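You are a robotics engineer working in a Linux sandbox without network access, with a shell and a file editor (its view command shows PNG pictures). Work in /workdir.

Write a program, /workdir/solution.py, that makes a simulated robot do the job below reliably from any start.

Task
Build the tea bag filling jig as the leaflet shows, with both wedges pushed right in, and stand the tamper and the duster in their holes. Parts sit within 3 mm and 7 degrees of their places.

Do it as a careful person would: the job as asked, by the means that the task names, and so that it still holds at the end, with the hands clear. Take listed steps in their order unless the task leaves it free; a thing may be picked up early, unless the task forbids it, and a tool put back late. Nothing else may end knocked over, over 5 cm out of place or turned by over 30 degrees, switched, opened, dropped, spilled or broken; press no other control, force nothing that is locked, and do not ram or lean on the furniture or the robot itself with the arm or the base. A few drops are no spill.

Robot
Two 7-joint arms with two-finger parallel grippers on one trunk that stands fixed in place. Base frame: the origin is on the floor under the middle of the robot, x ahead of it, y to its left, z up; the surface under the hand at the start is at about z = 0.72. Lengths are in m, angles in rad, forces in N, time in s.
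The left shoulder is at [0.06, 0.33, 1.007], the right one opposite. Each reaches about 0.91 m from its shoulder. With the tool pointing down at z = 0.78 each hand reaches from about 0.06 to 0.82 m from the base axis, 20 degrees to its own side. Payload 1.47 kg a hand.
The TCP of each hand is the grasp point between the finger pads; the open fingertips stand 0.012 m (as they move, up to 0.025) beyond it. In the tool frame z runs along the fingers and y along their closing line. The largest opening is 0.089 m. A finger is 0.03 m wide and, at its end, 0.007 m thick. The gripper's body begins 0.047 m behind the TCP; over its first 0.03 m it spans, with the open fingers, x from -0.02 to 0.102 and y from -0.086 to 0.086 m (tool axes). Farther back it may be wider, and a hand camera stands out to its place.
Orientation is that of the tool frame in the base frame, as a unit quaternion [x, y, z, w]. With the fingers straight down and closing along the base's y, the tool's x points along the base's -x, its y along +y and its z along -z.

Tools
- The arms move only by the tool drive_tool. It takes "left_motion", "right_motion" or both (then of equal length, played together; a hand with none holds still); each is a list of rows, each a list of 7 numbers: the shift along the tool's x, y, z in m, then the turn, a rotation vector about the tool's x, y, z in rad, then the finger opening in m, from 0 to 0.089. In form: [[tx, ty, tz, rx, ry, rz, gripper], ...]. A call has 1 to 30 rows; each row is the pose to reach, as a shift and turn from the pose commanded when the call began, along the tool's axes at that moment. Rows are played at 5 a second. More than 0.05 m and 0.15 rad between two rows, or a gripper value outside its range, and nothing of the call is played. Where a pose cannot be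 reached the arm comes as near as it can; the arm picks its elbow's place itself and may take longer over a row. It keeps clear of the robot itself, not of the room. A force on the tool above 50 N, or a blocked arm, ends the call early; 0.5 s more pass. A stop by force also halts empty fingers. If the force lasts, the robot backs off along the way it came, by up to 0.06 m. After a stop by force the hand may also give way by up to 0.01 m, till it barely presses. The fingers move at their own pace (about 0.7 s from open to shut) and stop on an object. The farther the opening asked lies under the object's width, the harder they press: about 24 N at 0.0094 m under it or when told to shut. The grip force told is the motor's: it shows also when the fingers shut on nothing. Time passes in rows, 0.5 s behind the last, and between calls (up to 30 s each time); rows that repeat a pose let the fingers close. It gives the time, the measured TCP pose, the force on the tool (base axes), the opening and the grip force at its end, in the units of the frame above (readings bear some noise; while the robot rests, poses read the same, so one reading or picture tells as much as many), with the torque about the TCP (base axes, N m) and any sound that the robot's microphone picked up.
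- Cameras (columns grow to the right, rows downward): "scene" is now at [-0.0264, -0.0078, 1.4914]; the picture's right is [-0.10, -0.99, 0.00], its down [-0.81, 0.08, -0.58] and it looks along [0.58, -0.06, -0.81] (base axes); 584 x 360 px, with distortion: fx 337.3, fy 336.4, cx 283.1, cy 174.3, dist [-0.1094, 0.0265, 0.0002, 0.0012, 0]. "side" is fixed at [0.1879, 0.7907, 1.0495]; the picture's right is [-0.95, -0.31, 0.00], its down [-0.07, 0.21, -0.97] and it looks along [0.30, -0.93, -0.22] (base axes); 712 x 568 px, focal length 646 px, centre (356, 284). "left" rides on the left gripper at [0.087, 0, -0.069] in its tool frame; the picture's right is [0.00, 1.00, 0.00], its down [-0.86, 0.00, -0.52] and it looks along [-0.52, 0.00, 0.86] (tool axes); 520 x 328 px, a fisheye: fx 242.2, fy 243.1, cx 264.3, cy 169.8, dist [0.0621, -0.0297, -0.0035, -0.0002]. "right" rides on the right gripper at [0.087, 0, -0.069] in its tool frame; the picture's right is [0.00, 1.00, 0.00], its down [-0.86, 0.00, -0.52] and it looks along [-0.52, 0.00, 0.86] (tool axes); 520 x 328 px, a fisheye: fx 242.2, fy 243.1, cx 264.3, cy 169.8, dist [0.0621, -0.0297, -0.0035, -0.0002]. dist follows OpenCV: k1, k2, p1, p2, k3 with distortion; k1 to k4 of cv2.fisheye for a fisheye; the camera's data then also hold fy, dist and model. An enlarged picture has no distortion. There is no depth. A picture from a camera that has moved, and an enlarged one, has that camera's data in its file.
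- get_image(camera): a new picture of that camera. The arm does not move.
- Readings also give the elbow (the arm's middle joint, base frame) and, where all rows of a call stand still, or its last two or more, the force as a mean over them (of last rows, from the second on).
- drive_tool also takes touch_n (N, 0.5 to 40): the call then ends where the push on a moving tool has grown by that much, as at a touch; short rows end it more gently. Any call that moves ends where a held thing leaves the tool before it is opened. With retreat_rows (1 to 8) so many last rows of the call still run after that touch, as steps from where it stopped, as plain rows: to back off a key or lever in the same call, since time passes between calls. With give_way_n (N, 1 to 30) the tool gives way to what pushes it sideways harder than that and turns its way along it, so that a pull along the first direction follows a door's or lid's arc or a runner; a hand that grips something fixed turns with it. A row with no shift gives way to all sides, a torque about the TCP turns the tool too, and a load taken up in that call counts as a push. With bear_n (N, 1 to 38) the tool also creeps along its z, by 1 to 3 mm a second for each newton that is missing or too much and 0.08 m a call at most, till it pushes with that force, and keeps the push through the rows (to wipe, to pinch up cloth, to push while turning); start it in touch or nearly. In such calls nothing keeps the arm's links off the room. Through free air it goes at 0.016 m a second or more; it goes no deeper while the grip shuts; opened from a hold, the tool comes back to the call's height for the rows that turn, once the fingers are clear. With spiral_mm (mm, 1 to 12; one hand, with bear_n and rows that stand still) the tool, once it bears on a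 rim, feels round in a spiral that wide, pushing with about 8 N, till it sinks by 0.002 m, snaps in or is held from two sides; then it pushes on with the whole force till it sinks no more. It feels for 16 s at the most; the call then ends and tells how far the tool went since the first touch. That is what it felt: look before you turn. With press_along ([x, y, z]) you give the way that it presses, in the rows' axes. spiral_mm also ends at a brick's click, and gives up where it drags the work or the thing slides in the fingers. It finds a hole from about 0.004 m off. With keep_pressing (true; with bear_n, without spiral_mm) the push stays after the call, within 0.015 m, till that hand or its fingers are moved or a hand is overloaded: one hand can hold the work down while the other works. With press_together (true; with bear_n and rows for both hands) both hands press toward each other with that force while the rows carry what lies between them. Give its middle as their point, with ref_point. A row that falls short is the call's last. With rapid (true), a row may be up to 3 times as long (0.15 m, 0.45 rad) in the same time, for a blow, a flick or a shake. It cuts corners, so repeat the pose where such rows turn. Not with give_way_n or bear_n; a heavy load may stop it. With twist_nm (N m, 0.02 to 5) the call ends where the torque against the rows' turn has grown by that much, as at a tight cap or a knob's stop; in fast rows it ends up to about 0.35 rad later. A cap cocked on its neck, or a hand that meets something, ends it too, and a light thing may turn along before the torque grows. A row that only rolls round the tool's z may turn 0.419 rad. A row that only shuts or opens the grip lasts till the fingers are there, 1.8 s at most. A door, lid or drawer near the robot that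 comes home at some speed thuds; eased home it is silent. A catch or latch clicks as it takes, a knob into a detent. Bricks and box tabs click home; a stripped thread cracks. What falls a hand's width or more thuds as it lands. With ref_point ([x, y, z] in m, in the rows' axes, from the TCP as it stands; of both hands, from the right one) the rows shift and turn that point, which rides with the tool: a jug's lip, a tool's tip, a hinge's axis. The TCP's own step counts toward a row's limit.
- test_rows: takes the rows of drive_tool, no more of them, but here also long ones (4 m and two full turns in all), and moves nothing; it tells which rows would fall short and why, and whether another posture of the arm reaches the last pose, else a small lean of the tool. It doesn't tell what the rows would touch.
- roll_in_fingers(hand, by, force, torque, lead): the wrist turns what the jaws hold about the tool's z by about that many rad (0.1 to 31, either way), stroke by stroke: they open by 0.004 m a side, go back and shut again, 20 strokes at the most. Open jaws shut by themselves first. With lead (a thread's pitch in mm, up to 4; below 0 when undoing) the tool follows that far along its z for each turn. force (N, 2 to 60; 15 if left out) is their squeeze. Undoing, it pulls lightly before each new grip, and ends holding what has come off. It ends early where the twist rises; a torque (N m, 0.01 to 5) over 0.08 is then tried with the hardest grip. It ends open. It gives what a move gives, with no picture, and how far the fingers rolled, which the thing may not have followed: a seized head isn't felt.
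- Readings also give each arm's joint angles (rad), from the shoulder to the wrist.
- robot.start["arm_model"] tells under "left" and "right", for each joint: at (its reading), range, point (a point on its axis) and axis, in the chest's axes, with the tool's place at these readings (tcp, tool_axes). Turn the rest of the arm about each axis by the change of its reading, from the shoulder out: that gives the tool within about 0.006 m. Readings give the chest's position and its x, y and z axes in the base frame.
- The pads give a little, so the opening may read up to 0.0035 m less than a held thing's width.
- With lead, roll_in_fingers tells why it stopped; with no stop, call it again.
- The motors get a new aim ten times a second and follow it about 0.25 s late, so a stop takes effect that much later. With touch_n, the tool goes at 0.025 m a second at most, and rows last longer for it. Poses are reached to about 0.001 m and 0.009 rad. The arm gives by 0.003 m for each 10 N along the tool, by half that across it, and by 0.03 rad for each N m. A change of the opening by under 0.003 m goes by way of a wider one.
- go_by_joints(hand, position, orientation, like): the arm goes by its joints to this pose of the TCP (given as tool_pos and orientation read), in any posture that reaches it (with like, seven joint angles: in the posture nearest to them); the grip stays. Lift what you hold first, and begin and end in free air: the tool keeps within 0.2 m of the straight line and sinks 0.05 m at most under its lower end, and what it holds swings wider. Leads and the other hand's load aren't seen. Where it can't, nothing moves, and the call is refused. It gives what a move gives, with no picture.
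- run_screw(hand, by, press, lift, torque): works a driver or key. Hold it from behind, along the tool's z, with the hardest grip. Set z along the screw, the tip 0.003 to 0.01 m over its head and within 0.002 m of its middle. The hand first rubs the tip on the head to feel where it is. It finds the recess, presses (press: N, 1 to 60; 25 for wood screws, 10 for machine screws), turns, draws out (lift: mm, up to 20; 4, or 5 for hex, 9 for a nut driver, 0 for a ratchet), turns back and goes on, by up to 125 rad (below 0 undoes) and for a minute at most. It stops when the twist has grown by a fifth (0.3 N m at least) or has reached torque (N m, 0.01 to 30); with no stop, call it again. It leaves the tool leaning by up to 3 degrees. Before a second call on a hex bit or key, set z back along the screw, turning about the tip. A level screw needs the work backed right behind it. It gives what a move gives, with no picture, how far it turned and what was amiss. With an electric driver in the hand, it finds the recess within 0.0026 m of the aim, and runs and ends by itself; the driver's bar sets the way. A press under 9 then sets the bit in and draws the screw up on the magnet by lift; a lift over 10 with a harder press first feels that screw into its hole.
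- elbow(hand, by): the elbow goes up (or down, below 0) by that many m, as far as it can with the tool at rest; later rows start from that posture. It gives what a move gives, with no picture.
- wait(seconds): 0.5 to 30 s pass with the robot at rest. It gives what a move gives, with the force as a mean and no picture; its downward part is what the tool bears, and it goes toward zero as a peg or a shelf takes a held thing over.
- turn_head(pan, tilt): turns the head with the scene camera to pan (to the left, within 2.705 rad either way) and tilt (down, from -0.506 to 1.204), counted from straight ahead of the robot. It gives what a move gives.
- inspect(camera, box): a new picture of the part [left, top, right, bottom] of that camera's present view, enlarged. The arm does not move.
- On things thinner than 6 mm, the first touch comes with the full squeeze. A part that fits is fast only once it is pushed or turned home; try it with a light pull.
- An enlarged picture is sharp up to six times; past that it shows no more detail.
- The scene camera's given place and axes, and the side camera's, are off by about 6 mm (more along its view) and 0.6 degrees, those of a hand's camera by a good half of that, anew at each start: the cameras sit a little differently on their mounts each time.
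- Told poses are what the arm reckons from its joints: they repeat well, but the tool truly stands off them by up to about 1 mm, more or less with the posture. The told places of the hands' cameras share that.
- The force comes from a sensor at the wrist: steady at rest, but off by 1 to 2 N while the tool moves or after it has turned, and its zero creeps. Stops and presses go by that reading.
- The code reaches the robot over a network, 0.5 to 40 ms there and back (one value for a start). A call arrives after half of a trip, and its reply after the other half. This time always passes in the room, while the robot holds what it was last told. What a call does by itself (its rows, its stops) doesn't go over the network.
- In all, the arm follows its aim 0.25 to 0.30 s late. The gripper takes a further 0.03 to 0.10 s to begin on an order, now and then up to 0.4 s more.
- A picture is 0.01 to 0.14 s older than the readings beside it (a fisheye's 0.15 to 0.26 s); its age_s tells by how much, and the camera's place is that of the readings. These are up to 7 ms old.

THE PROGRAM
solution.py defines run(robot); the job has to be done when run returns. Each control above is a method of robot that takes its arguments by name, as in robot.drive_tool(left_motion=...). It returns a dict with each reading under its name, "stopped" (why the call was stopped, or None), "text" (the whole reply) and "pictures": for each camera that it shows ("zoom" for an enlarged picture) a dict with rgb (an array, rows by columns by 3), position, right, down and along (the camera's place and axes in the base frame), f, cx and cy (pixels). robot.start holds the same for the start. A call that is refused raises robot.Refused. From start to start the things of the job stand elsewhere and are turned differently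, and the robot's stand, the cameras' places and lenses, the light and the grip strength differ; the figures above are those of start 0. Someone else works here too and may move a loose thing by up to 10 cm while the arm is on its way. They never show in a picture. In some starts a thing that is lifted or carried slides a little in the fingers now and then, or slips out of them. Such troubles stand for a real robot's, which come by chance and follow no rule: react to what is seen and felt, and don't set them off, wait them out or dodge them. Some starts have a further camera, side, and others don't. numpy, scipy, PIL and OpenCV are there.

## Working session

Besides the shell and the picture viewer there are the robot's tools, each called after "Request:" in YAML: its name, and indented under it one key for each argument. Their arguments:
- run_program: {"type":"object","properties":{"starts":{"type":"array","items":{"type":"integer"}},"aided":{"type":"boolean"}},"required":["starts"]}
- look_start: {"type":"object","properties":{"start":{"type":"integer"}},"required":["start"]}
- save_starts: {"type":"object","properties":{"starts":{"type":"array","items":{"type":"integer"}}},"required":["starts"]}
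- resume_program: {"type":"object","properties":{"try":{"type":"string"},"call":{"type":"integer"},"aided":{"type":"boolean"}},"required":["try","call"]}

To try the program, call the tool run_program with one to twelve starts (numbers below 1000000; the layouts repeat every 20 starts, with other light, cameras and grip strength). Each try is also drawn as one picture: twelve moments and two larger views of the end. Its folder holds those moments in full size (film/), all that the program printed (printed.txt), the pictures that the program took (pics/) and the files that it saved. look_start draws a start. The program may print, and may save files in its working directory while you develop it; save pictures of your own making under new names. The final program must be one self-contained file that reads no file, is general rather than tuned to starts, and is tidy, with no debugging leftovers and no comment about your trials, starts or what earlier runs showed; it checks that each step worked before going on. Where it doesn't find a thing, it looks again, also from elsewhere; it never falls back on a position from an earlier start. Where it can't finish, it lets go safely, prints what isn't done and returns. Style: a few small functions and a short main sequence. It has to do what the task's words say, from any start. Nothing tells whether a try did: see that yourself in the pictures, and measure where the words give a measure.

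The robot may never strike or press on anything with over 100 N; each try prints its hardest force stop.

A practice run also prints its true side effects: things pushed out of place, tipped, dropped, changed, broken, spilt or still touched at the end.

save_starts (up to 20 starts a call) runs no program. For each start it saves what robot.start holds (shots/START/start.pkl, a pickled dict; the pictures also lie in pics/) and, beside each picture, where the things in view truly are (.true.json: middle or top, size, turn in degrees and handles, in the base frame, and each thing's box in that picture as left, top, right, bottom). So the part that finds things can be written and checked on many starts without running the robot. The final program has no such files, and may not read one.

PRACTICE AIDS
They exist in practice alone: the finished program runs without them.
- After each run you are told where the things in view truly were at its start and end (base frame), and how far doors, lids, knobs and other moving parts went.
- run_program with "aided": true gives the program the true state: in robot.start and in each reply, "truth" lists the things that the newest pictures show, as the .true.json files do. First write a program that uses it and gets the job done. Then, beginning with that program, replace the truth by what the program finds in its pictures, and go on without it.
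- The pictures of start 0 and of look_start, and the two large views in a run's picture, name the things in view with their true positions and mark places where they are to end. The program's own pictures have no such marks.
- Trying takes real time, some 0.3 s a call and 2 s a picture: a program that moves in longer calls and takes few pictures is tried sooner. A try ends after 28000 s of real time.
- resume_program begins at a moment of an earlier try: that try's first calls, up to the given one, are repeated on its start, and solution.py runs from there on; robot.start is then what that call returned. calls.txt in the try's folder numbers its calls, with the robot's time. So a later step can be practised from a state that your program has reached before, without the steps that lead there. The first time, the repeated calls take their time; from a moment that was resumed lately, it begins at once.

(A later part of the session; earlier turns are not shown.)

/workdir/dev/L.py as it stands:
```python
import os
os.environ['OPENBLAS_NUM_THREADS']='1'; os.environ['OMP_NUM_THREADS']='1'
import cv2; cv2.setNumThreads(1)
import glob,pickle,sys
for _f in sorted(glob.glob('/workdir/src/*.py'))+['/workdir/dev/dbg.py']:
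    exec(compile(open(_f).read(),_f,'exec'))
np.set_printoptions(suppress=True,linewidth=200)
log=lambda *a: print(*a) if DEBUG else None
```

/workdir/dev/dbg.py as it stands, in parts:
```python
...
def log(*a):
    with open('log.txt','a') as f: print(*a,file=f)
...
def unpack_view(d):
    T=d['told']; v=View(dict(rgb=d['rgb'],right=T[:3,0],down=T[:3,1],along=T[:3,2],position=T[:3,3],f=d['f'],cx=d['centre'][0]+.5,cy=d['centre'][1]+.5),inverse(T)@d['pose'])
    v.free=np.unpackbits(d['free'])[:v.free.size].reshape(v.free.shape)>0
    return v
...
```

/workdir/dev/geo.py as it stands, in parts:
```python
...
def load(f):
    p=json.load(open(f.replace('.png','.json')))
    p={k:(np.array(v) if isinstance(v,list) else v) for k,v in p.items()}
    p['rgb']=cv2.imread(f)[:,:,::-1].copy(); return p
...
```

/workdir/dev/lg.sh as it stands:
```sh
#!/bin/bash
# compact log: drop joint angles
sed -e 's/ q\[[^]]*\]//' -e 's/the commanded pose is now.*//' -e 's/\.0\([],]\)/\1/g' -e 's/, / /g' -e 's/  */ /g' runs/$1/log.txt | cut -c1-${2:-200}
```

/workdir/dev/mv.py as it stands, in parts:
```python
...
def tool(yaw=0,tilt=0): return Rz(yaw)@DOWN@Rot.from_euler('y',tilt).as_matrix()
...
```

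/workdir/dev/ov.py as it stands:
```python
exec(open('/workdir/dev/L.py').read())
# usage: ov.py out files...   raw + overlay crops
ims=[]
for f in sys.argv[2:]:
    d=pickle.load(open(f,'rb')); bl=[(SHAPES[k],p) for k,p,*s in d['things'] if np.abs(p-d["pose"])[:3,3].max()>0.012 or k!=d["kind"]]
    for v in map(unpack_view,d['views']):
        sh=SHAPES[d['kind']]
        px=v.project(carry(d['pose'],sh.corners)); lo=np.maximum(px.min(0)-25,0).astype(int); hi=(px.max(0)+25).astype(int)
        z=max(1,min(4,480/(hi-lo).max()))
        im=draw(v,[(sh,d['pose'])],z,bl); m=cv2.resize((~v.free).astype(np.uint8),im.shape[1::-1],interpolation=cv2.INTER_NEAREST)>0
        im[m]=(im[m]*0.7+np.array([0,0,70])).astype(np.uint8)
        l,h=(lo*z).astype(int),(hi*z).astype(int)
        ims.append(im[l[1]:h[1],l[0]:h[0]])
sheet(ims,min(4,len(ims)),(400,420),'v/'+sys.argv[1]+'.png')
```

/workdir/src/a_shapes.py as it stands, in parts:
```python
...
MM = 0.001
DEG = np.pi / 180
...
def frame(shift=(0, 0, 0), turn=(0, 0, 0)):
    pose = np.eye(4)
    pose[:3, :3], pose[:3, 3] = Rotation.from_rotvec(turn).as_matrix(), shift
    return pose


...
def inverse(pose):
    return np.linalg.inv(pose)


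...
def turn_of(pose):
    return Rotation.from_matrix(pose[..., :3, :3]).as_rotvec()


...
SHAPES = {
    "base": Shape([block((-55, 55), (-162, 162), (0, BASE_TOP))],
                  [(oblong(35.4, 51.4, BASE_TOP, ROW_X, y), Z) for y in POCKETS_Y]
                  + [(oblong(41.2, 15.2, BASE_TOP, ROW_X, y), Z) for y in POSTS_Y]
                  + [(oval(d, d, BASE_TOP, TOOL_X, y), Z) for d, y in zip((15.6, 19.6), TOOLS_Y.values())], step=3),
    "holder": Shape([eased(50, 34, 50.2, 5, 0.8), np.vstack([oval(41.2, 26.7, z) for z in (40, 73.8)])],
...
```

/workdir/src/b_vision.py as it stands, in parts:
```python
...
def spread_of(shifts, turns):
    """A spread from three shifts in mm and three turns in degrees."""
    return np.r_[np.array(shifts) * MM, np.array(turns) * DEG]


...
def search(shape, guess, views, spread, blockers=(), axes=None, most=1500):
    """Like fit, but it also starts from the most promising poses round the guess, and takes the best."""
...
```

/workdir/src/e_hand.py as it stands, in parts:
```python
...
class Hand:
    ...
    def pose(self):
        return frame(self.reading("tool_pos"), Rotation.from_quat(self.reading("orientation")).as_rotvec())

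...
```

```bash
cd /workdir; sort -k2 -n -r /tmp/mem.txt | head -1; dev/lg.sh 021_start31 170 | grep -v -e ' stock ' -e strange -e ' find ' | awk '/PLAN wedge/{f=1} f' | grep -v -e '^ #.*go_by' | grep -e PLAN -e SETBACK -e adopt -e '^pick' -e held -e SOUND | head -30; echo; dev/lg.sh 021_start35 170 | awk '/PLAN tamper/{f=1} f' | grep -v -e ' stock ' -e strange -e ' find ' | head -32
```

```text
13:30:30 3347 524:-u 517:-u 
PLAN wedge wedge right 2.21 [-1.960e+02 2.752e+02 1.000e-01] [-0.000e+00 -1.000e-02 -7.409e+01] [ 20. -145.5 115. ] [ 0. 0. -90.]
pick wedge right moved [-2.1 1. -0.4] [ 0.05 -0.02 -1.36] 0.94 1.0
SETBACK the right hand was stopped on its way (stopped (right hand): the held thing left the tool; 
 adopt wedge 1.36 1 [-84.8 232.2 0. ] [-2.000e-02 -0.000e+00 -4.986e+01]
PLAN wedge wedge right 2.68 [-2.035e+02 3.334e+02 1.000e-01] [ -0.1 -0.08 -46.95] [ 20. -145.5 115. ] [ -0. 0. -90.]
pick wedge right moved [-0.9 2.7 -0.8] [ 0.03 -0.1 -0.66] 0.99 1.0
SETBACK the fingers did not close on the wedge
 adopt wedge 1.6 10 [-1.581e+02 2.673e+02 -2.000e-01] [-2.00e-02 1.00e-02 -4.97e+01]
PLAN wedge wedge right 2.42 [-1.581e+02 2.673e+02 -2.000e-01] [-2.00e-02 1.00e-02 -4.97e+01] [ 20. -145.5 115. ] [ 0. -0. -90.]
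pick wedge right moved [-0.8 1.9 -0.8] [ 0.05 -0.1 -1.16] 0.98 1.0
 held [-0.2 -0.8 0.7] [ 0.34 1.21 -0.3 ] 0.91 0.89
 held [-0.4 0.1 0.1] [ 0.07 0.09 -0.11] 0.92 0.86
 held [ 0.2 -0.2 0.4] [-0.01 -0.31 0.04] 0.9 0.38
PLAN wedge funnel right 4.65 [ 27.2 211.7 -1.3] [ -0.71 -0.21 -121. ] [-160. 90. -0.2] [-2.000e-02 2.000e-02 -3.036e+01]
pick funnel right moved [-1.1 -0.7 0.4] [ 0.32 0.39 -1.67] 0.94 0.79
 held [-0.9 -0.7 0.4] [-0.26 0.37 -0. ] 0.79 0.64
SETBACK there is no way to bring a wedge to its seat
SETBACK there is no way to bring a wedge to its seat
SETBACK there is no way to bring a wedge to its seat
SETBACK there is no way to bring a wedge to its seat
SETBACK there is no way to bring a wedge to its seat
SETBACK there is no way to bring a wedge to its seat
SETBACK there is no way to bring a wedge to its seat
SETBACK there is no way to bring a wedge to its seat
SETBACK there is no way to bring a wedge to its seat
SETBACK there is no way to bring a wedge to its seat

PLAN tamper tamper right 0.09 [ 40.9 -329.1 4.1] [1.0000e-02 6.0000e-02 1.3517e+02] [-35. 50. 8.] [ 0. 0. 180.]
 #419 651s r drive [0 0 0 0 0 0 38] -> [260.1 -375.6 1060.3] F[-0.1 0.3 -0.3] g37.6 
 #420 655s l go_by -> [259.7 380.1 1059.9] F[2 -1.4 -0.3] g57.6 
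 #421 658s r go_by -> [629.4 -344.7 890.1] F[-0.4 0.3 -0.4] g37.6 
pick tamper right moved [-0.3 -0.2 0. ] [ 0.07 0.02 -0.27] 0.95 0.69
 #424 663s r drive [0.1 -0.3 70.2 -1 -2.1 2.6 38] {'touch_n': 5} -> [629.2 -344.9 819.1] F[0.3 -0.3 0.2] g37.6 
 #425 664s r drive [0 0 0 0 0 0 10] -> [629.3 -344.9 819.3] F[0.5 0.3 0] g22.0 
 #426 666s r drive [-0.1 0.1 -60 0 -0 0 10] -> [629.1 -345 879.8] F[0.3 0.1 -0.2] g22.0 
 #427 668s r go_by -> [555 33.4 1090.7] F[0.4 -0.3 -0.1] g22.0 
 #428 679s r drive [0 0 220 0 0 -0 10] {'touch_n': 8} -> [555.2 34.6 871.5] F[0 -0.1 0.1] g22.0 
 reg [-4.1 0. 2.3] [ 0.02 -0.01 0.04] 0.87 0.02
 reg [ 0. -0.1 -0. ] [0.06 0.01 0.03] 0.9 0.56
 far [-0.5 0.8 -0.9] [ 0.2 -0.54 -0.01] 0.76 0.75
 held [-0.4 0.8 -0.9] [ 0.23 -0.58 -0.01] 0.75 0.73
 vs seat [-3. 0.4 45.9] [-0.32 -0.59 -0.15]
 #432 682s r drive [-4 -0.9 20.9 -5.6 10.3 -2.6 10] {'touch_n': 6} -> [550.9 35.7 850.5] F[0 -0.1 -0.1] g22.0 
 reg [ 0. -0. 0.] [0. 0. 0.] 0.0 0.0
 reg [ 0.2 -0. -0.1] [0.07 0.01 0.04] 0.89 0.55
 far [-2.1 0. 1.6] [-0.47 -1.32 0.01] 0.76 0.76
 held [-1.3 -0.1 1. ] [-0.49 -2.09 0.01] 0.76 0.75
 vs seat [ 9.2 0.9 26.4] [ 0.61 -2.22 0.33]
 #436 686s r drive [5.4 0.2 7.3 10.5 38.7 6 10] {'touch_n': 6} -> [556.6 35.6 844] F[0 0 -0.1] g22.0 
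 #437 687s r drive [-1.2 0.2 22.8 0.6 -1.3 -4.1 10] {'touch_n': 6} -> [556.4 35.9 839] F[-0.1 0 0.3] g22.0 stopped in row 4 (right hand): the force on the tool changed by
 CAUGHT tamper 14.9
 #438 688s r drive [0.2 -0 -4.1 -0 0 -0 10] {'touch_n': 12} -> [556 35.6 843.1] F[0.1 -0.2 -0.1] g22.0 
 #439 689s r drive [0.5 -0.9 -0 2.6 -1.3 -4.1 10] {'touch_n': 6} -> [556.1 35.7 842.9] F[0.1 -0.1 -0.2] g22.0 
 #440 690s r drive [-0.6 -0.7 21.8 2.4 -1.2 3.9 10] {'touch_n': 6} -> [557.2 36.7 839.1] F[0.1 -0.2 0.3] g22.0 stopped in row 4 (right hand): the force on the tool change
 CAUGHT tamper 15.0
 #441 691s r drive [0.2 -0 -4 0 0 -0 10] {'touch_n': 12} -> [557.4 36.7 842.9] F[0.1 0.2 -0.4] g22.0 
 reg [ 0. -0. 0.] [0. 0. 0.] 0.0 0.0
 reg [ 0.1 -0.1 -0.1] [0.07 0.01 0.03] 0.89 0.55
 far [-4.8 0.3 3.7] [-0.55 2.37 -0.01] 0.69 0.63
```

```bash
cd /workdir; R=runs/021_start35; dev/lg.sh 021_start35 150 | awk '/PLAN tamper/{f=1} f' | grep -v -e ' stock ' -e strange -e ' find ' -e '^ #' -e ' far ' | sed -n 14,75p | grep -v 'reg \[ 0. -0. 0.\]' | head -60; python dev/ov.py t $(ls $R/k*tamper* | sed -n '2,4p'); cat dev/sv.py
```

```text
 reg [ 0.1 -0.1 -0.1] [0.07 0.01 0.03] 0.89 0.55
 held [ 0.1 -0.2 -0.2] [-0.2 0.86 0. ] 0.63 0.77
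 vs seat [-2.8 -1.6 18.9] [-0.12 1.05 0.21]
 reg [ 0.1 -0.1 -0.1] [0.07 0.01 0.03] 0.9 0.55
 held [ 2.6 0.1 -2.2] [-0.2 2.09 -0.01] 0.73 0.75
 vs seat [-5.5 0.5 27.4] [ 0.2 1.76 -0.26]
 CAUGHT tamper 16.8
 CAUGHT tamper 16.6
 CAUGHT tamper 16.8
 CAUGHT tamper 16.3
 CAUGHT tamper 16.9
 CAUGHT tamper 16.6
 CAUGHT tamper 16.5
 CAUGHT tamper 15.6
 CAUGHT tamper 14.8
 CAUGHT tamper 14.2
 reg [-1.8 0. 0.8] [-0.01 -0. -0.02] 0.62 0.03
 reg [ 0.1 -0.1 -0.1] [0.06 0.03 0.03] 0.88 0.56
 seated [2.1 0.8 0.2] [-0.06 1.39 -0.01] 0.36 0.78
SETBACK the tamper is not in its seat
 base 0.81 [ 0.5 -0. -0.5] [-0.01 -0.02 -0.05]
 adopt tamper 1.79 1 [-120.6 58.2 6. ] [ 91.08 21.15 139.42]
PLAN tamper tamper right 6.78 [-120.6 58.2 6. ] [-6.53 66.95 0.37] [-35. 50. 8.] [ -0. -0. -15.]
pick tamper right moved [ 0.8 0.9 -0.7] [ 0.31 0.08 -0.14] 0.94 1.0
 reg [-2.8 1.3 0.9] [ 0.17 0.03 -0.04] 0.93 0.42
 reg [-0.1 0. -0.1] [-0. 0. 0.] 0.2 0.01
 held [-4.2 -1.1 4.1] [0.02 3.46 0.42] 0.89 0.65
 vs seat [ 5.4 -0.5 46.4] [ 0.24 3.62 -0.42]
 reg [-2.9 0.6 0.9] [ 0.21 -0.15 -0.05] 0.95 0.43
 reg [-0.2 0.2 -0.1] [-0. 0. 0.01] 0.16 0.05
 held [-1.5 0.2 2.5] [ 0.02 0.13 -0.2 ] 0.84 0.65
 vs seat [ 3.1 0.9 25.3] [-0.13 0.06 0.26]
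 CAUGHT tamper 15.5
 CAUGHT tamper 15.5
 reg [-2.7 0.3 0.9] [ 0.2 -0.23 -0.02] 0.93 0.42
 reg [ 1.3 -0.1 1.2] [ 0.01 -0.02 -0.01] 0.27 0.07
 held [ 4.7 -0. -4.1] [ 0.11 -4.32 -0.18] 0.88 0.66
 vs seat [-2.8 1.1 18.5] [-0.08 -4.1 -0.03]
 reg [-3. 1.2 1.2] [ 0.2 -0.09 -0.04] 0.94 0.43
 reg [0. 0.1 0. ] [ 0. -0. 0.] 0.03 0.04
 held [-1.5 -0.2 -0.9] [-0.17 1.88 0.4 ] 0.88 0.66
 vs seat [-1.6 0. 26.6] [0.31 1.74 0.48]
 CAUGHT tamper 15.8
 CAUGHT tamper 15.7
 CAUGHT tamper 15.4
 CAUGHT tamper 15.2
 CAUGHT tamper 15.2
 CAUGHT tamper 14.6
 CAUGHT tamper 14.4
 CAUGHT tamper 14.1
 CAUGHT tamper 13.7
 CAUGHT tamper 13.7
 CAUGHT tamper 13.5
 CAUGHT tamper 13.2
 CAUGHT tamper 13.2
 reg [-2.9 0.6 0.9] [ 0.21 -0.16 -0.04] 0.95 0.39
 reg [-0.1 0.2 -0.1] [-0. 0. 0.01] 0.07 0.05
 held [-0.1 0.3 10. ] [-0.37 -9.4 0.59] 0.71 0.65
 vs seat [13.1 0.2 18.9] [ 0.35 -8.93 -0.26]
 reg [-3.5 1.2 1.2] [ 0.18 0.01 -0.03] 0.93 0.43
exec(open('/workdir/dev/L.py').read())
# usage: sv.py out vNNN.pkl x y z(world m) [radius mm]  -> crops of all views round a point
d=pickle.load(open(sys.argv[2],'rb')); p=np.array(list(map(float,sys.argv[3:6]))); r=float(sys.argv[6])/1000 if len(sys.argv)>6 else 0.09
ims=[]
for v in map(unpack_view,d['views']):
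    c=v.project(p); R=int(r*v.scale(p))
    if not v.inside(c[None])[0]: continue
    im=cv2.copyMakeBorder(v.rgb.astype(np.uint8)[:,:,::-1],R,R,R,R,cv2.BORDER_CONSTANT); c=c.astype(int)
    ims.append(im[c[1]:c[1]+2*R,c[0]:c[0]+2*R])
sheet(ims,min(4,len(ims)),(340,340),'v/'+sys.argv[1]+'.png'); print(len(ims))
```

View /workdir/v/t.png

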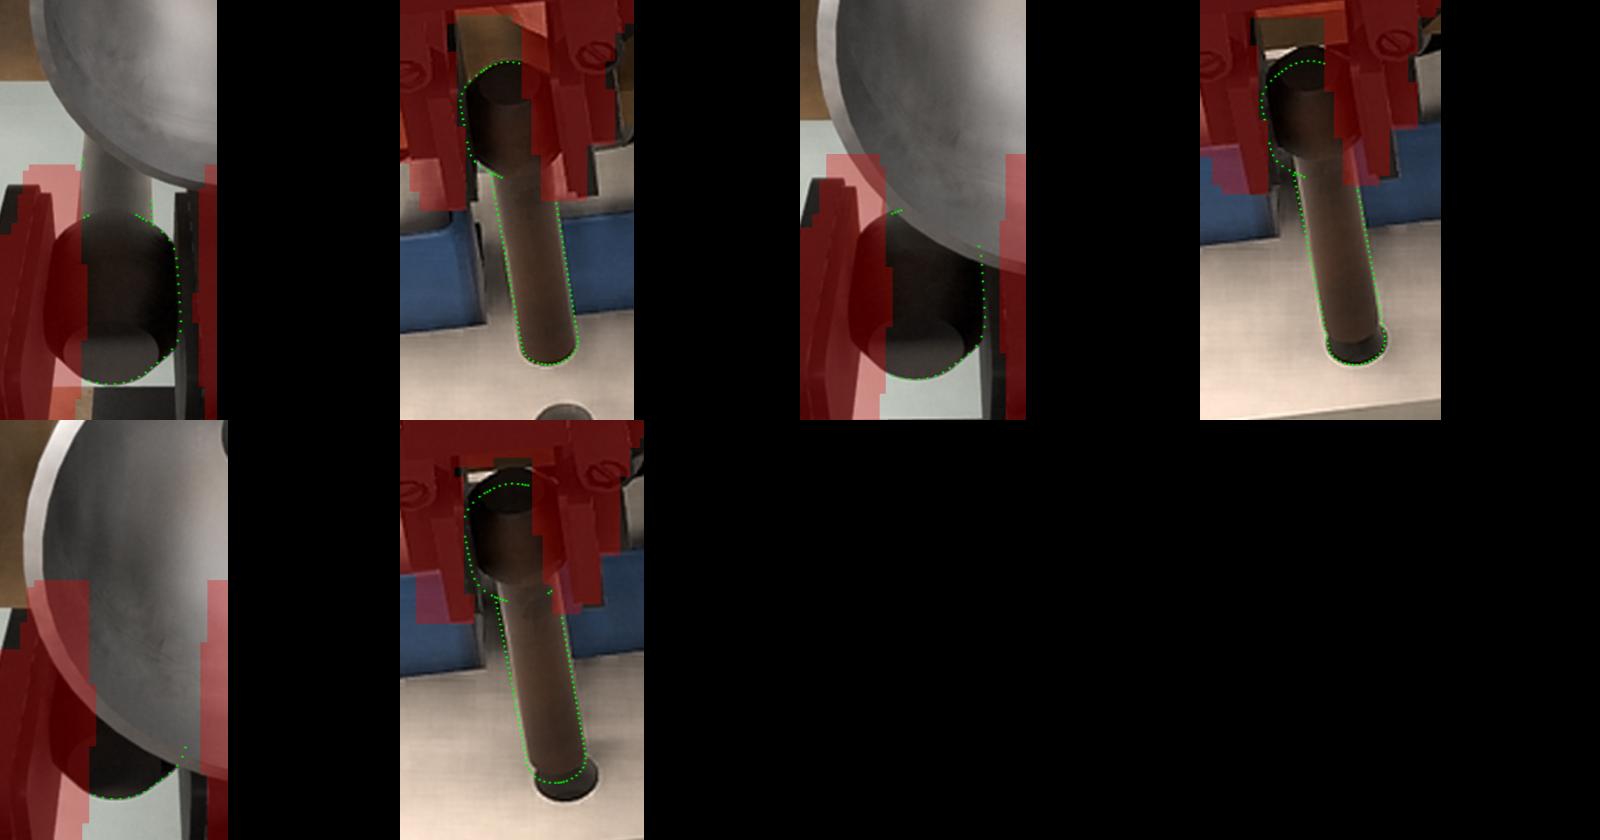

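```bash
cd /workdir; cat > dev/t32.py <<'E'
import glob,re,sys,collections,numpy as np
rows=collections.defaultdict(list)
for f in sorted(sum([glob.glob(f'/workdir/runs/{p}_*/log.txt') for p in sys.argv[1:]],[])):
    cur=None
    for l in open(f):
        if l.startswith('PLAN'):
            cur=dict(run=f.split('/')[3],kind=l.split()[2],reg=[],held=[],caught=0); rows[cur['kind']].append(cur)
        elif cur is None: continue
        elif l.startswith('  reg'): cur['reg'].append(tuple(map(float,l.split()[-2:])))
        elif l.startswith('  held'): cur['held'].append([float(x) for x in re.findall(r'-?\d+\.?\d*(?:e[-+]\d+)?',l)])
        elif 'CAUGHT' in l: cur['caught']+=1
for k,rs in rows.items():
    rs=[r for r in rs if len(r['reg'])>=4 and len(r['held'])>=2]
    H=np.array([r['held'][0] for r in rs]); H2=np.array([r['held'][1] for r in rs])
    print(k,len(rs),'caught',sum(r['caught']>0 for r in rs),'| first held median',np.round(np.median(H,0),1),'abs90',np.round(np.percentile(np.abs(H[:,:6]),90,axis=0),1),'second abs90',np.round(np.percentile(np.abs(H2[:,:6]),90,axis=0),1))
    print('   hand seen pct',np.percentile([r['reg'][2][1] for r in rs],[0,5,25,50]),'scene seen pct',np.percentile([r['reg'][3][1] for r in rs],[0,5,25,50]))
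    for r in rs:
        if r['caught']: print('     ',r['run'],r['caught'],r['reg'][2:4],r['held'][0],r['held'][1])
E
python dev/t32.py 018 019 021; R=runs/021_start31; python dev/sv.py w $(ls $R/v*.pkl | tail -1) 0.506 0.068 0.73 70
```

```text
holder 96 caught 1 | first held median [-0.6  0.2  0.7  0.1  0.1  0.1  0.8  0.5] abs90 [1.5 1.5 3.8 0.4 0.9 0.4] second abs90 [0.7 0.4 0.6 0.4 0.8 0.2]
   hand seen pct [0.18 0.22 0.26 0.29] scene seen pct [0.51  0.52  0.59  0.685]
      018_start6 2 [(0.89, 0.37), (0.89, 0.79)] [0.2, 0.3, -0.3, 0.28, -0.23, -0.01, 0.78, 0.44] [-0.0, -0.2, 0.2, 0.1, 0.08, 0.34, 0.78, 0.42]
upright 47 caught 5 | first held median [-1.8  0.2  0.8  0.   0.6  0.   0.9  0.6] abs90 [3.2 1.3 4.3 0.3 1.4 0.4] second abs90 [1.3 0.4 0.9 0.2 0.8 0.2]
   hand seen pct [0.08  0.153 0.23  0.32 ] scene seen pct [0.07 0.42 0.44 0.45]
      018_start1 39 [(0.83, 0.31), (0.87, 0.44)] [0.2, 0.5, 1.9, 0.33, -1.21, 0.29, 0.67, 0.57] [-0.1, 0.2, 1.6, 0.28, -0.39, 0.29, 0.73, 0.6]
      018_start22 4 [(0.98, 0.08), (0.71, 0.07)] [0.5, -0.7, 4.5, -0.11, -1.53, 0.12, 0.94, 0.76] [-2.0, 0.1, 1.2, -0.09, 1.92, 0.07, 0.96, 0.7]
      018_start37 8 [(0.8, 0.38), (0.86, 0.44)] [-2.1, 0.6, -4.1, 0.0, -0.01, 0.39, 0.85, 0.56] [-0.9, -0.1, 0.8, 0.16, 1.04, 0.1, 0.8, 0.58]
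      021_start25 1 [(0.85, 0.37), (0.82, 0.48)] [-0.7, 0.3, 0.7, -0.05, 0.37, 0.13, 0.88, 0.64] [0.0, 0.1, 0.7, 0.14, -0.0, 0.0, 0.92, 0.58]
      021_start31 1 [(0.98, 0.16), (0.91, 0.48)] [-2.1, -1.0, -0.6, -0.28, -0.11, 0.09, 0.81, 0.69] [0.4, -0.1, -0.0, 0.1, 0.11, 0.21, 0.85, 0.61]
funnel 76 caught 0 | first held median [-0.1  0.   0.  -0.   0.1  0.   0.9  0.6] abs90 [1.  1.6 1.  0.6 0.7 0.2] second abs90 [0.5 0.4 0.5 0.2 0.6 0.1]
   hand seen pct [0.06 0.13 0.16 0.18] scene seen pct [0.4   0.42  0.515 0.595]
bar 22 caught 2 | first held median [ 0.   0.   0.2  0.2 -0.1 -0.   0.9  0.9] abs90 [1.9 1.2 1.1 0.8 0.4 0.3] second abs90 [0.6 0.5 0.8 0.8 0.2 0.1]
   hand seen pct [0.     0.0015 0.08   0.08  ] scene seen pct [0.66   0.68   0.6825 0.695 ]
      019_start54 4 [(0.57, 0.08), (0.94, 0.69)] [-2.8, 0.9, 1.8, 0.13, -0.37, -0.41, 0.76, 0.91] [1.1, 0.5, -0.8, 0.09, 0.17, 0.22, 0.85, 0.91]
      019_start57 2 [(1.0, 0.08), (0.93, 0.69)] [2.0, 1.0, 0.8, 1.23, -0.09, -0.1, 0.83, 0.93] [-0.2, -0.5, -0.2, -1.56, -0.02, 0.04, 0.97, 0.94]
wedge 41 caught 1 | first held median [ 0.4  0.1 -0.2  0.  -1.  -0.1  0.8  0.7] abs90 [1.9 1.5 1.6 0.3 2.7 0.3] second abs90 [0.6 0.4 0.8 0.2 1.4 0.2]
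   hand seen pct [0.17 0.23 0.24 0.24] scene seen pct [0.37 0.39 0.4  0.41]
      021_start32 1 [(0.83, 0.4), (0.96, 0.39)] [0.6, 0.0, -1.5, 0.38, 1.38, -0.04, 0.76, 0.46] [0.4, -0.1, 0.3, 0.1, -1.35, 0.09, 0.71, 0.45]
tamper 21 caught 9 | first held median [-0.3 -0.1  0.  -0.   0.5  0.   0.8  0.7] abs90 [1.4 1.1 1.9 0.4 2.3 0. ] second abs90 [1.7 0.3 2.1 0.6 2.1 0. ]
   hand seen pct [0. 0. 0. 0.] scene seen pct [0.05 0.13 0.53 0.56]
      018_start6 2 [(0.0, 0.0), (0.88, 0.56)] [-0.2, 0.5, -0.0, 0.09, 0.05, 0.01, 0.91, 0.73] [0.1, -0.0, 0.0, -0.07, -0.22, 0.01, 0.9, 0.76]
      019_start24 1 [(0.0, 0.0), (0.86, 0.59)] [0.8, -0.6, 1.0, -0.0, -2.28, 0.03, 0.75, 0.71] [0.3, -0.1, -0.2, -0.24, -0.59, 0.0, 0.69, 0.66]
      019_start28 2 [(0.0, 0.0), (0.86, 0.59)] [1.4, 0.5, -0.6, 0.19, -3.48, 0.01, 0.84, 0.71] [-0.3, 0.1, 0.8, 0.47, 0.88, 0.03, 0.76, 0.73]
      019_start54 2 [(0.0, 0.0), (0.91, 0.56)] [-1.2, 2.1, -0.3, 0.28, -0.14, 0.01, 0.64, 0.67] [-0.1, 0.3, -0.2, 0.15, -0.07, 0.0, 0.58, 0.67]
      021_start25 2 [(0.0, 0.0), (0.85, 0.58)] [0.0, 0.4, -0.5, 0.01, 0.69, -0.03, 0.91, 0.65] [5.5, 0.3, 4.9, -0.21, 1.94, 0.01, 0.91, 0.5]
      021_start30 2 [(0.0, 0.0), (0.9, 0.5)] [-1.0, 1.4, -0.3, 0.62, 0.65, 0.0, 0.63, 0.59] [-2.4, 0.1, 2.1, 0.55, -1.95, -0.01, 0.69, 0.61]
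      021_start35 12 [(0.0, 0.0), (0.89, 0.55)] [-0.4, 0.8, -0.9, 0.23, -0.58, -0.01, 0.75, 0.73] [-1.3, -0.1, 1.0, -0.49, -2.09, 0.01, 0.76, 0.75]
      021_start35 15 [(0.95, 0.43), (0.16, 0.05)] [-4.2, -1.1, 4.1, 0.02, 3.46, 0.42, 0.89, 0.65] [-1.5, 0.2, 2.5, 0.02, 0.13, -0.2, 0.84, 0.65]
      021_start35 10 [(0.94, 0.32), (0.87, 0.13)] [-4.3, -0.7, 5.0, -0.27, 1.81, 0.56, 0.78, 0.67] [-1.7, 0.2, -1.6, -0.26, 3.76, 0.3, 0.85, 0.67]
duster 19 caught 2 | first held median [ 0.7  0.1 -0.5  0.2 -0.7  0.   0.8  0.6] abs90 [1.7 1.6 1.6 0.7 1.3 0.1] second abs90 [3.2 1.1 0.6 0.4 5.9 0. ]
   hand seen pct [0. 0. 0. 0.] scene seen pct [0.45  0.459 0.48  0.49 ]
      019_start1 1 [(0.0, 0.0), (0.89, 0.49)] [0.7, 0.7, -1.9, 0.34, -0.82, -0.01, 0.68, 0.42] [7.3, -1.1, 6.7, 0.32, -8.11, 0.01, 0.77, 0.51]
      021_start25 3 [(0.87, 0.01), (0.87, 0.52)] [0.9, 0.1, -0.6, -0.12, -0.68, -0.01, 0.84, 0.39] [3.1, -1.7, 0.8, 0.54, -7.93, 0.03, 0.74, 0.49]
9
```

View /workdir/v/w.png

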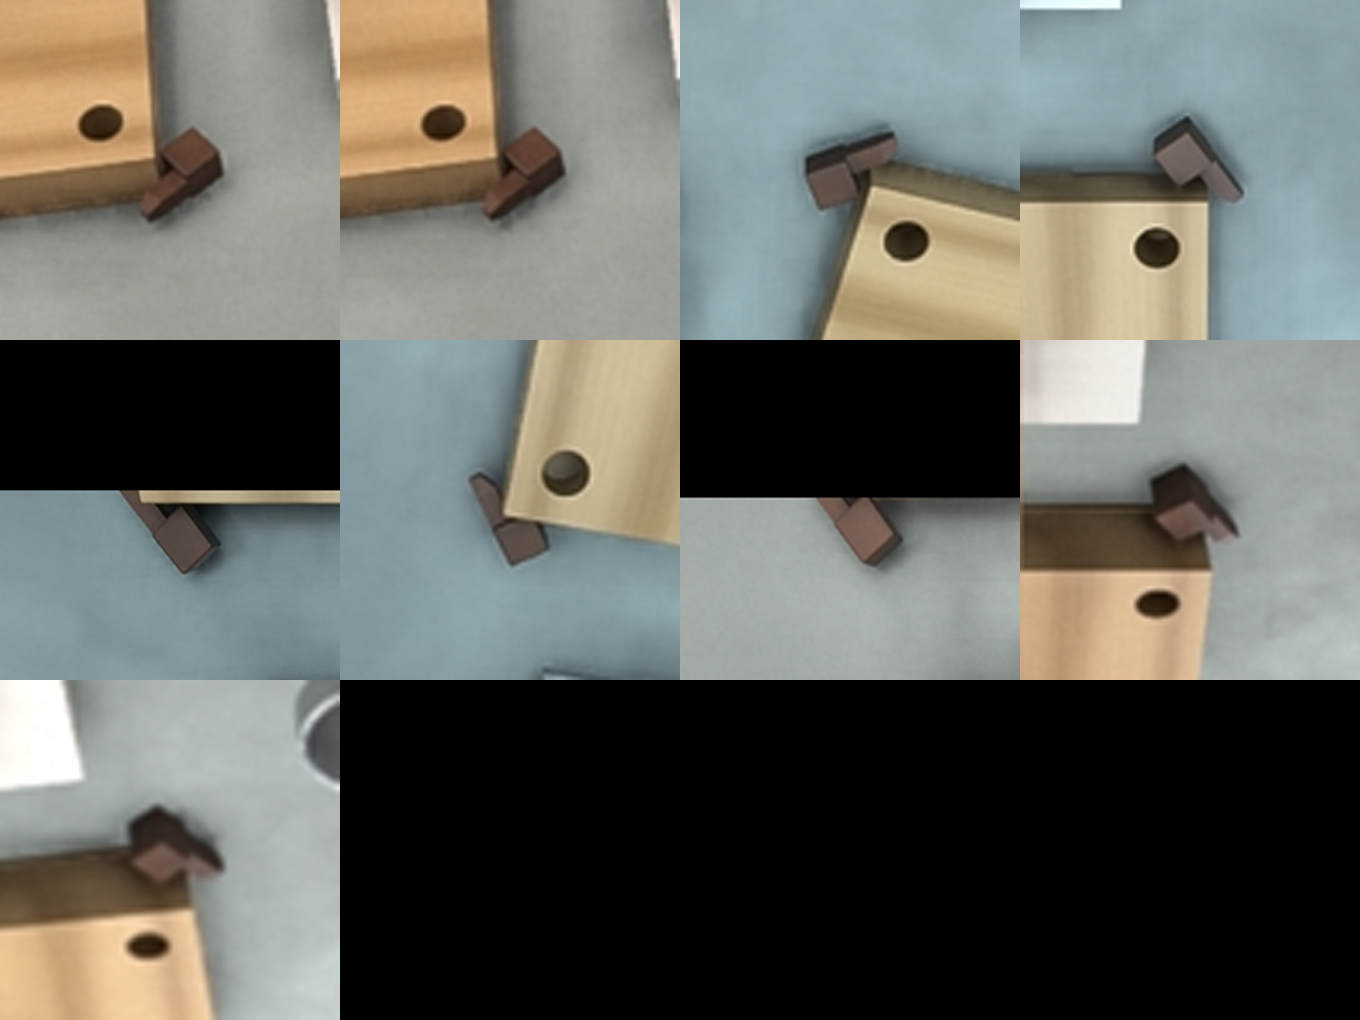

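```bash
cd /workdir; cat > dev/t33.py <<'E'
exec(open('/workdir/dev/L.py').read())
import re
FIRM=spread_of((1.2,1,1.2),(0.5,1,0.5))
out=[]
for r in sys.argv[2:]:
    H=[[float(x) for x in re.findall(r'-?\d+\.?\d*(?:e[-+]\d+)?',l)] for l in open(f'{r}/log.txt') if l.startswith('  held')]
    for f,h in zip(sorted(glob.glob(f'{r}/k*held*')),H):
        d=pickle.load(open(f,'rb'))
        if d['kind'] in('funnel','bar') and np.abs(h[:3]).max()<2: continue
        vs=[unpack_view(v) for v in d['views']]; bl=[(SHAPES[t[0]],t[1]) for t in d['things']]; sh=SHAPES[d['kind']]; tool=d['tool']
        D=frame(np.array(h[:3])*MM,np.array(h[3:6])*DEG); guess=tool@inverse(D)@inverse(tool)@d['pose']
        m=search(sh,guess,vs,FIRM,bl,tool,most=300)
        T=inverse(tool)@m.pose@inverse(guess)@tool
        out.append((f,d['kind'],h,np.r_[T[:3,3]*1000,turn_of(T)/DEG,m.quality]))
pickle.dump(out,open(sys.argv[1],'wb'))
E
(timeout 560 python dev/t33.py /tmp/a.pkl runs/019_* > /tmp/a.txt 2>&1 &); timeout 560 python dev/t33.py /tmp/b.pkl runs/021_*; sleep 15; cat /tmp/a.txt; python - <<'E'
import pickle,numpy as np
np.set_printoptions(suppress=True,linewidth=200)
o=pickle.load(open('/tmp/a.pkl','rb'))+pickle.load(open('/tmp/b.pkl','rb'))
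print(len(o))
for f,k,h,t in o:
    d=np.array(h[:6])-t[:6]
    if np.abs(d[:3]).max()>2 or abs(d[4])>2.5: print(f[5:-4].replace('_held',''),'loose',np.array(h)[[0,2,4]],h[6],'firm',np.round(t[[0,2,4]],1),round(t[6],2),'***' if h[6]>t[6]+0.07 else '')
E
```

```text
389
019_start1/k006_holder loose [-0.5   6.7   0.39] 0.71 firm [ 0.3 -0.2 -0.4] 0.37 ***
019_start1/k063_duster loose [ 7.3   6.7  -8.11] 0.77 firm [-0.1 -0.3 -0.2] 0.69 ***
019_start24/k022_upright loose [-3.8  1.5  1.1] 0.96 firm [-1.4  0.2 -0.1] 0.97 
019_start28/k041_wedge loose [ 0.3   0.8  -3.01] 0.9 firm [ 0.1 -0.4 -0.5] 0.83 
019_start28/k042_wedge loose [ 3.1  -2.   -0.73] 0.72 firm [ 0.5 -0.4  0.1] 0.86 
019_start28/k062_tamper loose [ 1.4  -0.6  -3.48] 0.84 firm [-0.4  0.5 -0.4] 0.79 
019_start36/k027_upright loose [-4.2   1.7   1.01] 0.98 firm [-2.2  0.5  0.1] 0.99 
019_start36/k041_wedge loose [-2.7   1.5   2.44] 0.79 firm [-0.1  1.2 -0.6] 0.79 
019_start47/k006_holder loose [ 0.7   9.1  -2.11] 0.71 firm [-0.1  1.5  0.4] 0.43 ***
019_start47/k031_wedge loose [ 1.9  -0.9  -2.98] 0.86 firm [ 0.2  0.3 -0.3] 0.79 ***
019_start49/k020_upright loose [-2.8  -0.2   1.62] 0.82 firm [-0.7 -1.3  0.6] 0.85 
019_start54/k028_bar loose [-2.8   1.8  -0.37] 0.76 firm [-0.8 -0.2  0.3] 0.61 ***
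019_start57/k018_upright loose [-2.4   1.2   1.36] 0.88 firm [-0.4  0.1  0.4] 0.94 
019_start57/k030_bar loose [ 0.1   6.1  -0.07] 0.95 firm [ 0.7  2.  -2.4] 0.49 ***
019_start57/k040_wedge loose [ 3.3   1.   -3.95] 0.9 firm [ 1.4  2.1 -0.1] 0.79 ***
021_start20/k006_holder loose [-2.    3.6  -0.07] 0.68 firm [0.5 2.  1.2] 0.62 
021_start20/k018_upright loose [-2.6   1.6   0.31] 0.86 firm [-0.6  0.3 -0.5] 0.75 ***
021_start20/k022_upright loose [-2.6   5.7   0.99] 0.94 firm [ 0.5  1.4 -0.8] 0.79 ***
021_start25/k059_tamper loose [5.5  4.9  1.94] 0.91 firm [ 0.5  0.  -0.3] 0.82 ***
021_start25/k060_tamper loose [-4.1  -5.6  -4.66] 0.91 firm [0.9 1.3 0.1] 0.74 ***
021_start25/k065_duster loose [ 3.1   0.8  -7.93] 0.74 firm [ 0.5  0.2 -0.2] 0.72 
021_start25/k066_duster loose [-5.2  -8.1  -2.33] 0.67 firm [ 0.2  1.  -0.4] 0.67 
021_start25/k067_duster loose [3.4  6.3  6.36] 0.71 firm [ 0.3 -0.   0.2] 0.6 ***
021_start30/k022_upright loose [-2.3   1.5   1.18] 0.96 firm [-0.2  0.5  0.1] 0.9 
021_start30/k063_tamper loose [-2.4   2.1  -1.95] 0.69 firm [-0.  0. -0.] 0.55 ***
021_start30/k065_tamper loose [ 1.   -1.5   2.78] 0.82 firm [-0.2  0.1 -0. ] 0.79 
021_start31/k014_holder loose [-0.9   7.4  -0.95] 0.65 firm [ 1.3  2.1 -0.5] 0.33 ***
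021_start32/k014_holder loose [-2.7   1.7   1.72] 0.93 firm [-0.4 -0.1 -0.2] 0.86 
021_start32/k024_upright loose [-4.    1.6   1.21] 0.94 firm [-1.6  0.2  0.2] 0.94 
021_start32/k039_wedge loose [ 1.7  -6.    7.52] 0.83 firm [-0.1  0.  -0.1] 0.81 
021_start32/k041_wedge loose [-0.6   4.5  -8.72] 0.84 firm [ 1.5 -0.4 -0.6] 0.75 ***
021_start32/k059_funnel loose [1.8  9.1  0.11] 0.84 firm [-1.9 -0.4 -1. ] 0.37 ***
021_start33/k018_upright loose [ 1.2  24.7   2.23] 0.78 firm [1.4 0.9 0.8] 0.55 ***
021_start33/k062_duster loose [-3.3  0.6  6.5] 0.66 firm [ 0.6 -1.4  0.3] 0.55 ***
021_start33/k063_duster loose [ 3.7   0.3  -5.44] 0.58 firm [-1.1  1.  -1.1] 0.51 ***
021_start35/k066_tamper loose [-4.2   4.1   3.46] 0.89 firm [-0.6  0.1 -0.2] 0.84 
021_start35/k067_tamper loose [-1.5   2.5   0.13] 0.84 firm [-0.3  0.2 -0.1] 0.81 
021_start35/k068_tamper loose [ 4.7  -4.1  -4.32] 0.88 firm [ 0.3 -0.4  0.3] 0.83 
021_start35/k070_tamper loose [-0.1 10.  -9.4] 0.71 firm [-0.1  0.2  0. ] 0.64 
021_start35/k071_tamper loose [ 11.7   11.5  -15.21] 0.75 firm [-0.9 -1.1 -0.7] 0.65 ***
021_start35/k074_tamper loose [-4.3   5.    1.81] 0.78 firm [-0.6 -0.1 -0.2] 0.6 ***
021_start35/k075_tamper loose [-1.7  -1.6   3.76] 0.85 firm [-0.1  0.6 -0. ] 0.88 
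021_start35/k076_tamper loose [-3.1   2.4   1.95] 0.67 firm [0.  1.2 0.4] 0.69 
```

```bash
cd /workdir; dev/lg.sh 021_start35 150 | awk '/PLAN tamper/{f=1} f' | grep -B7 'seated' | grep -e '^ #' -e seated| cut -c1-140 | head -20; cat > dev/t34.py <<'E'
import glob,re,sys,collections,numpy as np
# the last descent before each release: stopped? final force, vs seated
st=collections.defaultdict(list)
for f in sorted(sum([glob.glob(f'/workdir/runs/{p}_*/log.txt') for p in sys.argv[1:]],[])):
    L=open(f).read().split('\n'); kind=None
    for i,l in enumerate(L):
        if l.startswith('PLAN'): kind=l.split()[2]
        if l.startswith('  seated') and kind!='wedge':
            d=[x for x in L[i-8:i] if "'touch_n': 6" in x]
            if d: st[kind].append(('stopped' in d[-1], float(re.search(r'F\[[^,]*,[^,]*,([^\]]*)\]',d[-1]).group(1))))
for k,v in st.items(): print(k,len(v),'stopped',sum(a for a,b in v),'else Fz',np.round([b for a,b in v if not a],1)[:25])
E
python dev/t34.py 019 021
```

```text
 #478 725s r drive [-0 -0.1 -4.8 0 -0 -0 10] {'touch_n': 12} -> [554.8 34.9 841.5] F[0 0.2 -0.5] g21.6 
 #479 726s r drive [-2.4 -1.5 0.9 3.6 -0.7 -2.3 10] {'touch_n': 6} -> [552 36.3 840.5] F[0.1 -0.2 -0.1] g21.6 
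 #480 728s r drive [0.5 0.3 21.8 -2.4 -2.7 3.7 10] {'touch_n': 6} -> [552.2 36.5 819.2] F[-1.3 0.2 1.1] g21.6 
 #481 729s r drive [0 0 0 0 0 0 28] -> [552.4 36 818.2] F[-0.1 0.2 0] g28.0 
 #482 731s r drive [-0.6 -1.2 -80 -0 -0 0 28] -> [552.3 36 898.9] F[-0.2 0 0.1] g28.0 
 seated [2.1 0.8 0.2] [-0.06 1.39 -0.01] 0.36 0.78
 #601 899s r drive [-9.3 0.1 -4.8 1.5 266.9 -1.1 2] {'touch_n': 6} -> [521.6 45.5 820.2] F[-0.3 -0.2 0.3] g13.6 
 #602 901s r drive [12.7 -0.1 17.6 1.3 0.6 -1.7 2] {'touch_n': 6} -> [521.7 44.1 798.2] F[-0.1 0.2 -0.2] g13.6 
 #603 903s r drive [0 0 0 0 0 0 20] -> [521.8 44.1 798.4] F[0 0 0] g19.6 
 #604 904s r drive [-47.6 -1.5 -64.3 0 0 -0 20] -> [521.4 44.3 878.3] F[0 -0.1 -0.1] g19.6 
 seated [-0.9 2.2 -2.7] [-1.24 -0.58 0.02] 0.33 0.76
 #700 1054s l drive [-6.2 -0.2 -3.9 -0 0 0 2] {'touch_n': 12} -> [524.4 27.9 797.5] F[-0.2 -0.3 -0.3] g13.6 
 #701 1055s l drive [1.7 -0.8 -2.5 7.1 2.8 3.7 2] {'touch_n': 6} -> [521.9 26.4 797.6] F[-0.1 0.1 0] g13.6 
 #702 1057s l drive [18.9 0.6 11.7 -0.3 1.7 -1.6 2] {'touch_n': 6} -> [520 25 780.7] F[-1.9 0.2 1] g13.6 stopped in row 6 (left hand): the f
 #703 1058s l drive [0 0 0 0 0 0 20] -> [521.6 26.2 780.7] F[-0.1 0.2 -0.1] g19.6 
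 #704 1060s l drive [-67.5 -2.7 -42.9 0 0 0 20] -> [521.4 25.4 860.5] F[0.3 -0.3 0] g19.6 
 seated [0.7 2.3 1.5] [ 0.38 0.4 -0.04] 0.58 0.8
 #727 1099s r drive [-0.4 0 6.6 -0.2 -2.9 -1.6 8] {'touch_n': 6} -> [549.5 -63.1 833.3] F[-0.2 0 -0.2] g19.6 
 #728 1101s r drive [-4.4 0.1 21.4 -0.2 -2.9 -1.6 8] {'touch_n': 6} -> [549.2 -63.7 815.5] F[0.9 0.1 0.1] g19.6 stopped in row 6 (right hand
 #729 1102s r drive [0 0 0 0 0 0 26] -> [549.1 -63.7 815.2] F[0.1 0 -0.1] g26.0 
holder 64 stopped 47 else Fz [5.1 4.3 4.  4.3 4.8 4.6 5.3 5.  3.7 5.1 3.9 4.7 4.  4.4 4.8 4.3 4.5]
upright 32 stopped 12 else Fz [ 4.3  2.8  4.   2.5  2.1  2.8  3.1  3.4  1.6 -0.2  2.5  2.7  2.9  2.9
  2.   4.4  1.4  2.7  2.9  2.6]
bar 16 stopped 13 else Fz [3.2 1.6 3.8]
funnel 60 stopped 10 else Fz [4.2 4.4 4.4 4.1 4.5 3.6 4.5 4.1 4.3 2.7 4.9 3.6 4.5 4.9 2.6 2.6 4.8 4.1
 3.9 4.1 3.6 5.  2.9 4.4 4.4]
tamper 17 stopped 4 else Fz [ 2.7  4.2  4.6  2.3  5.6  3.8  2.9  5.2  1.9  3.5  1.1 -0.2  4.9]
duster 15 stopped 7 else Fz [0.  5.  5.3 4.2 4.4 4.4 4.  1.9]
```

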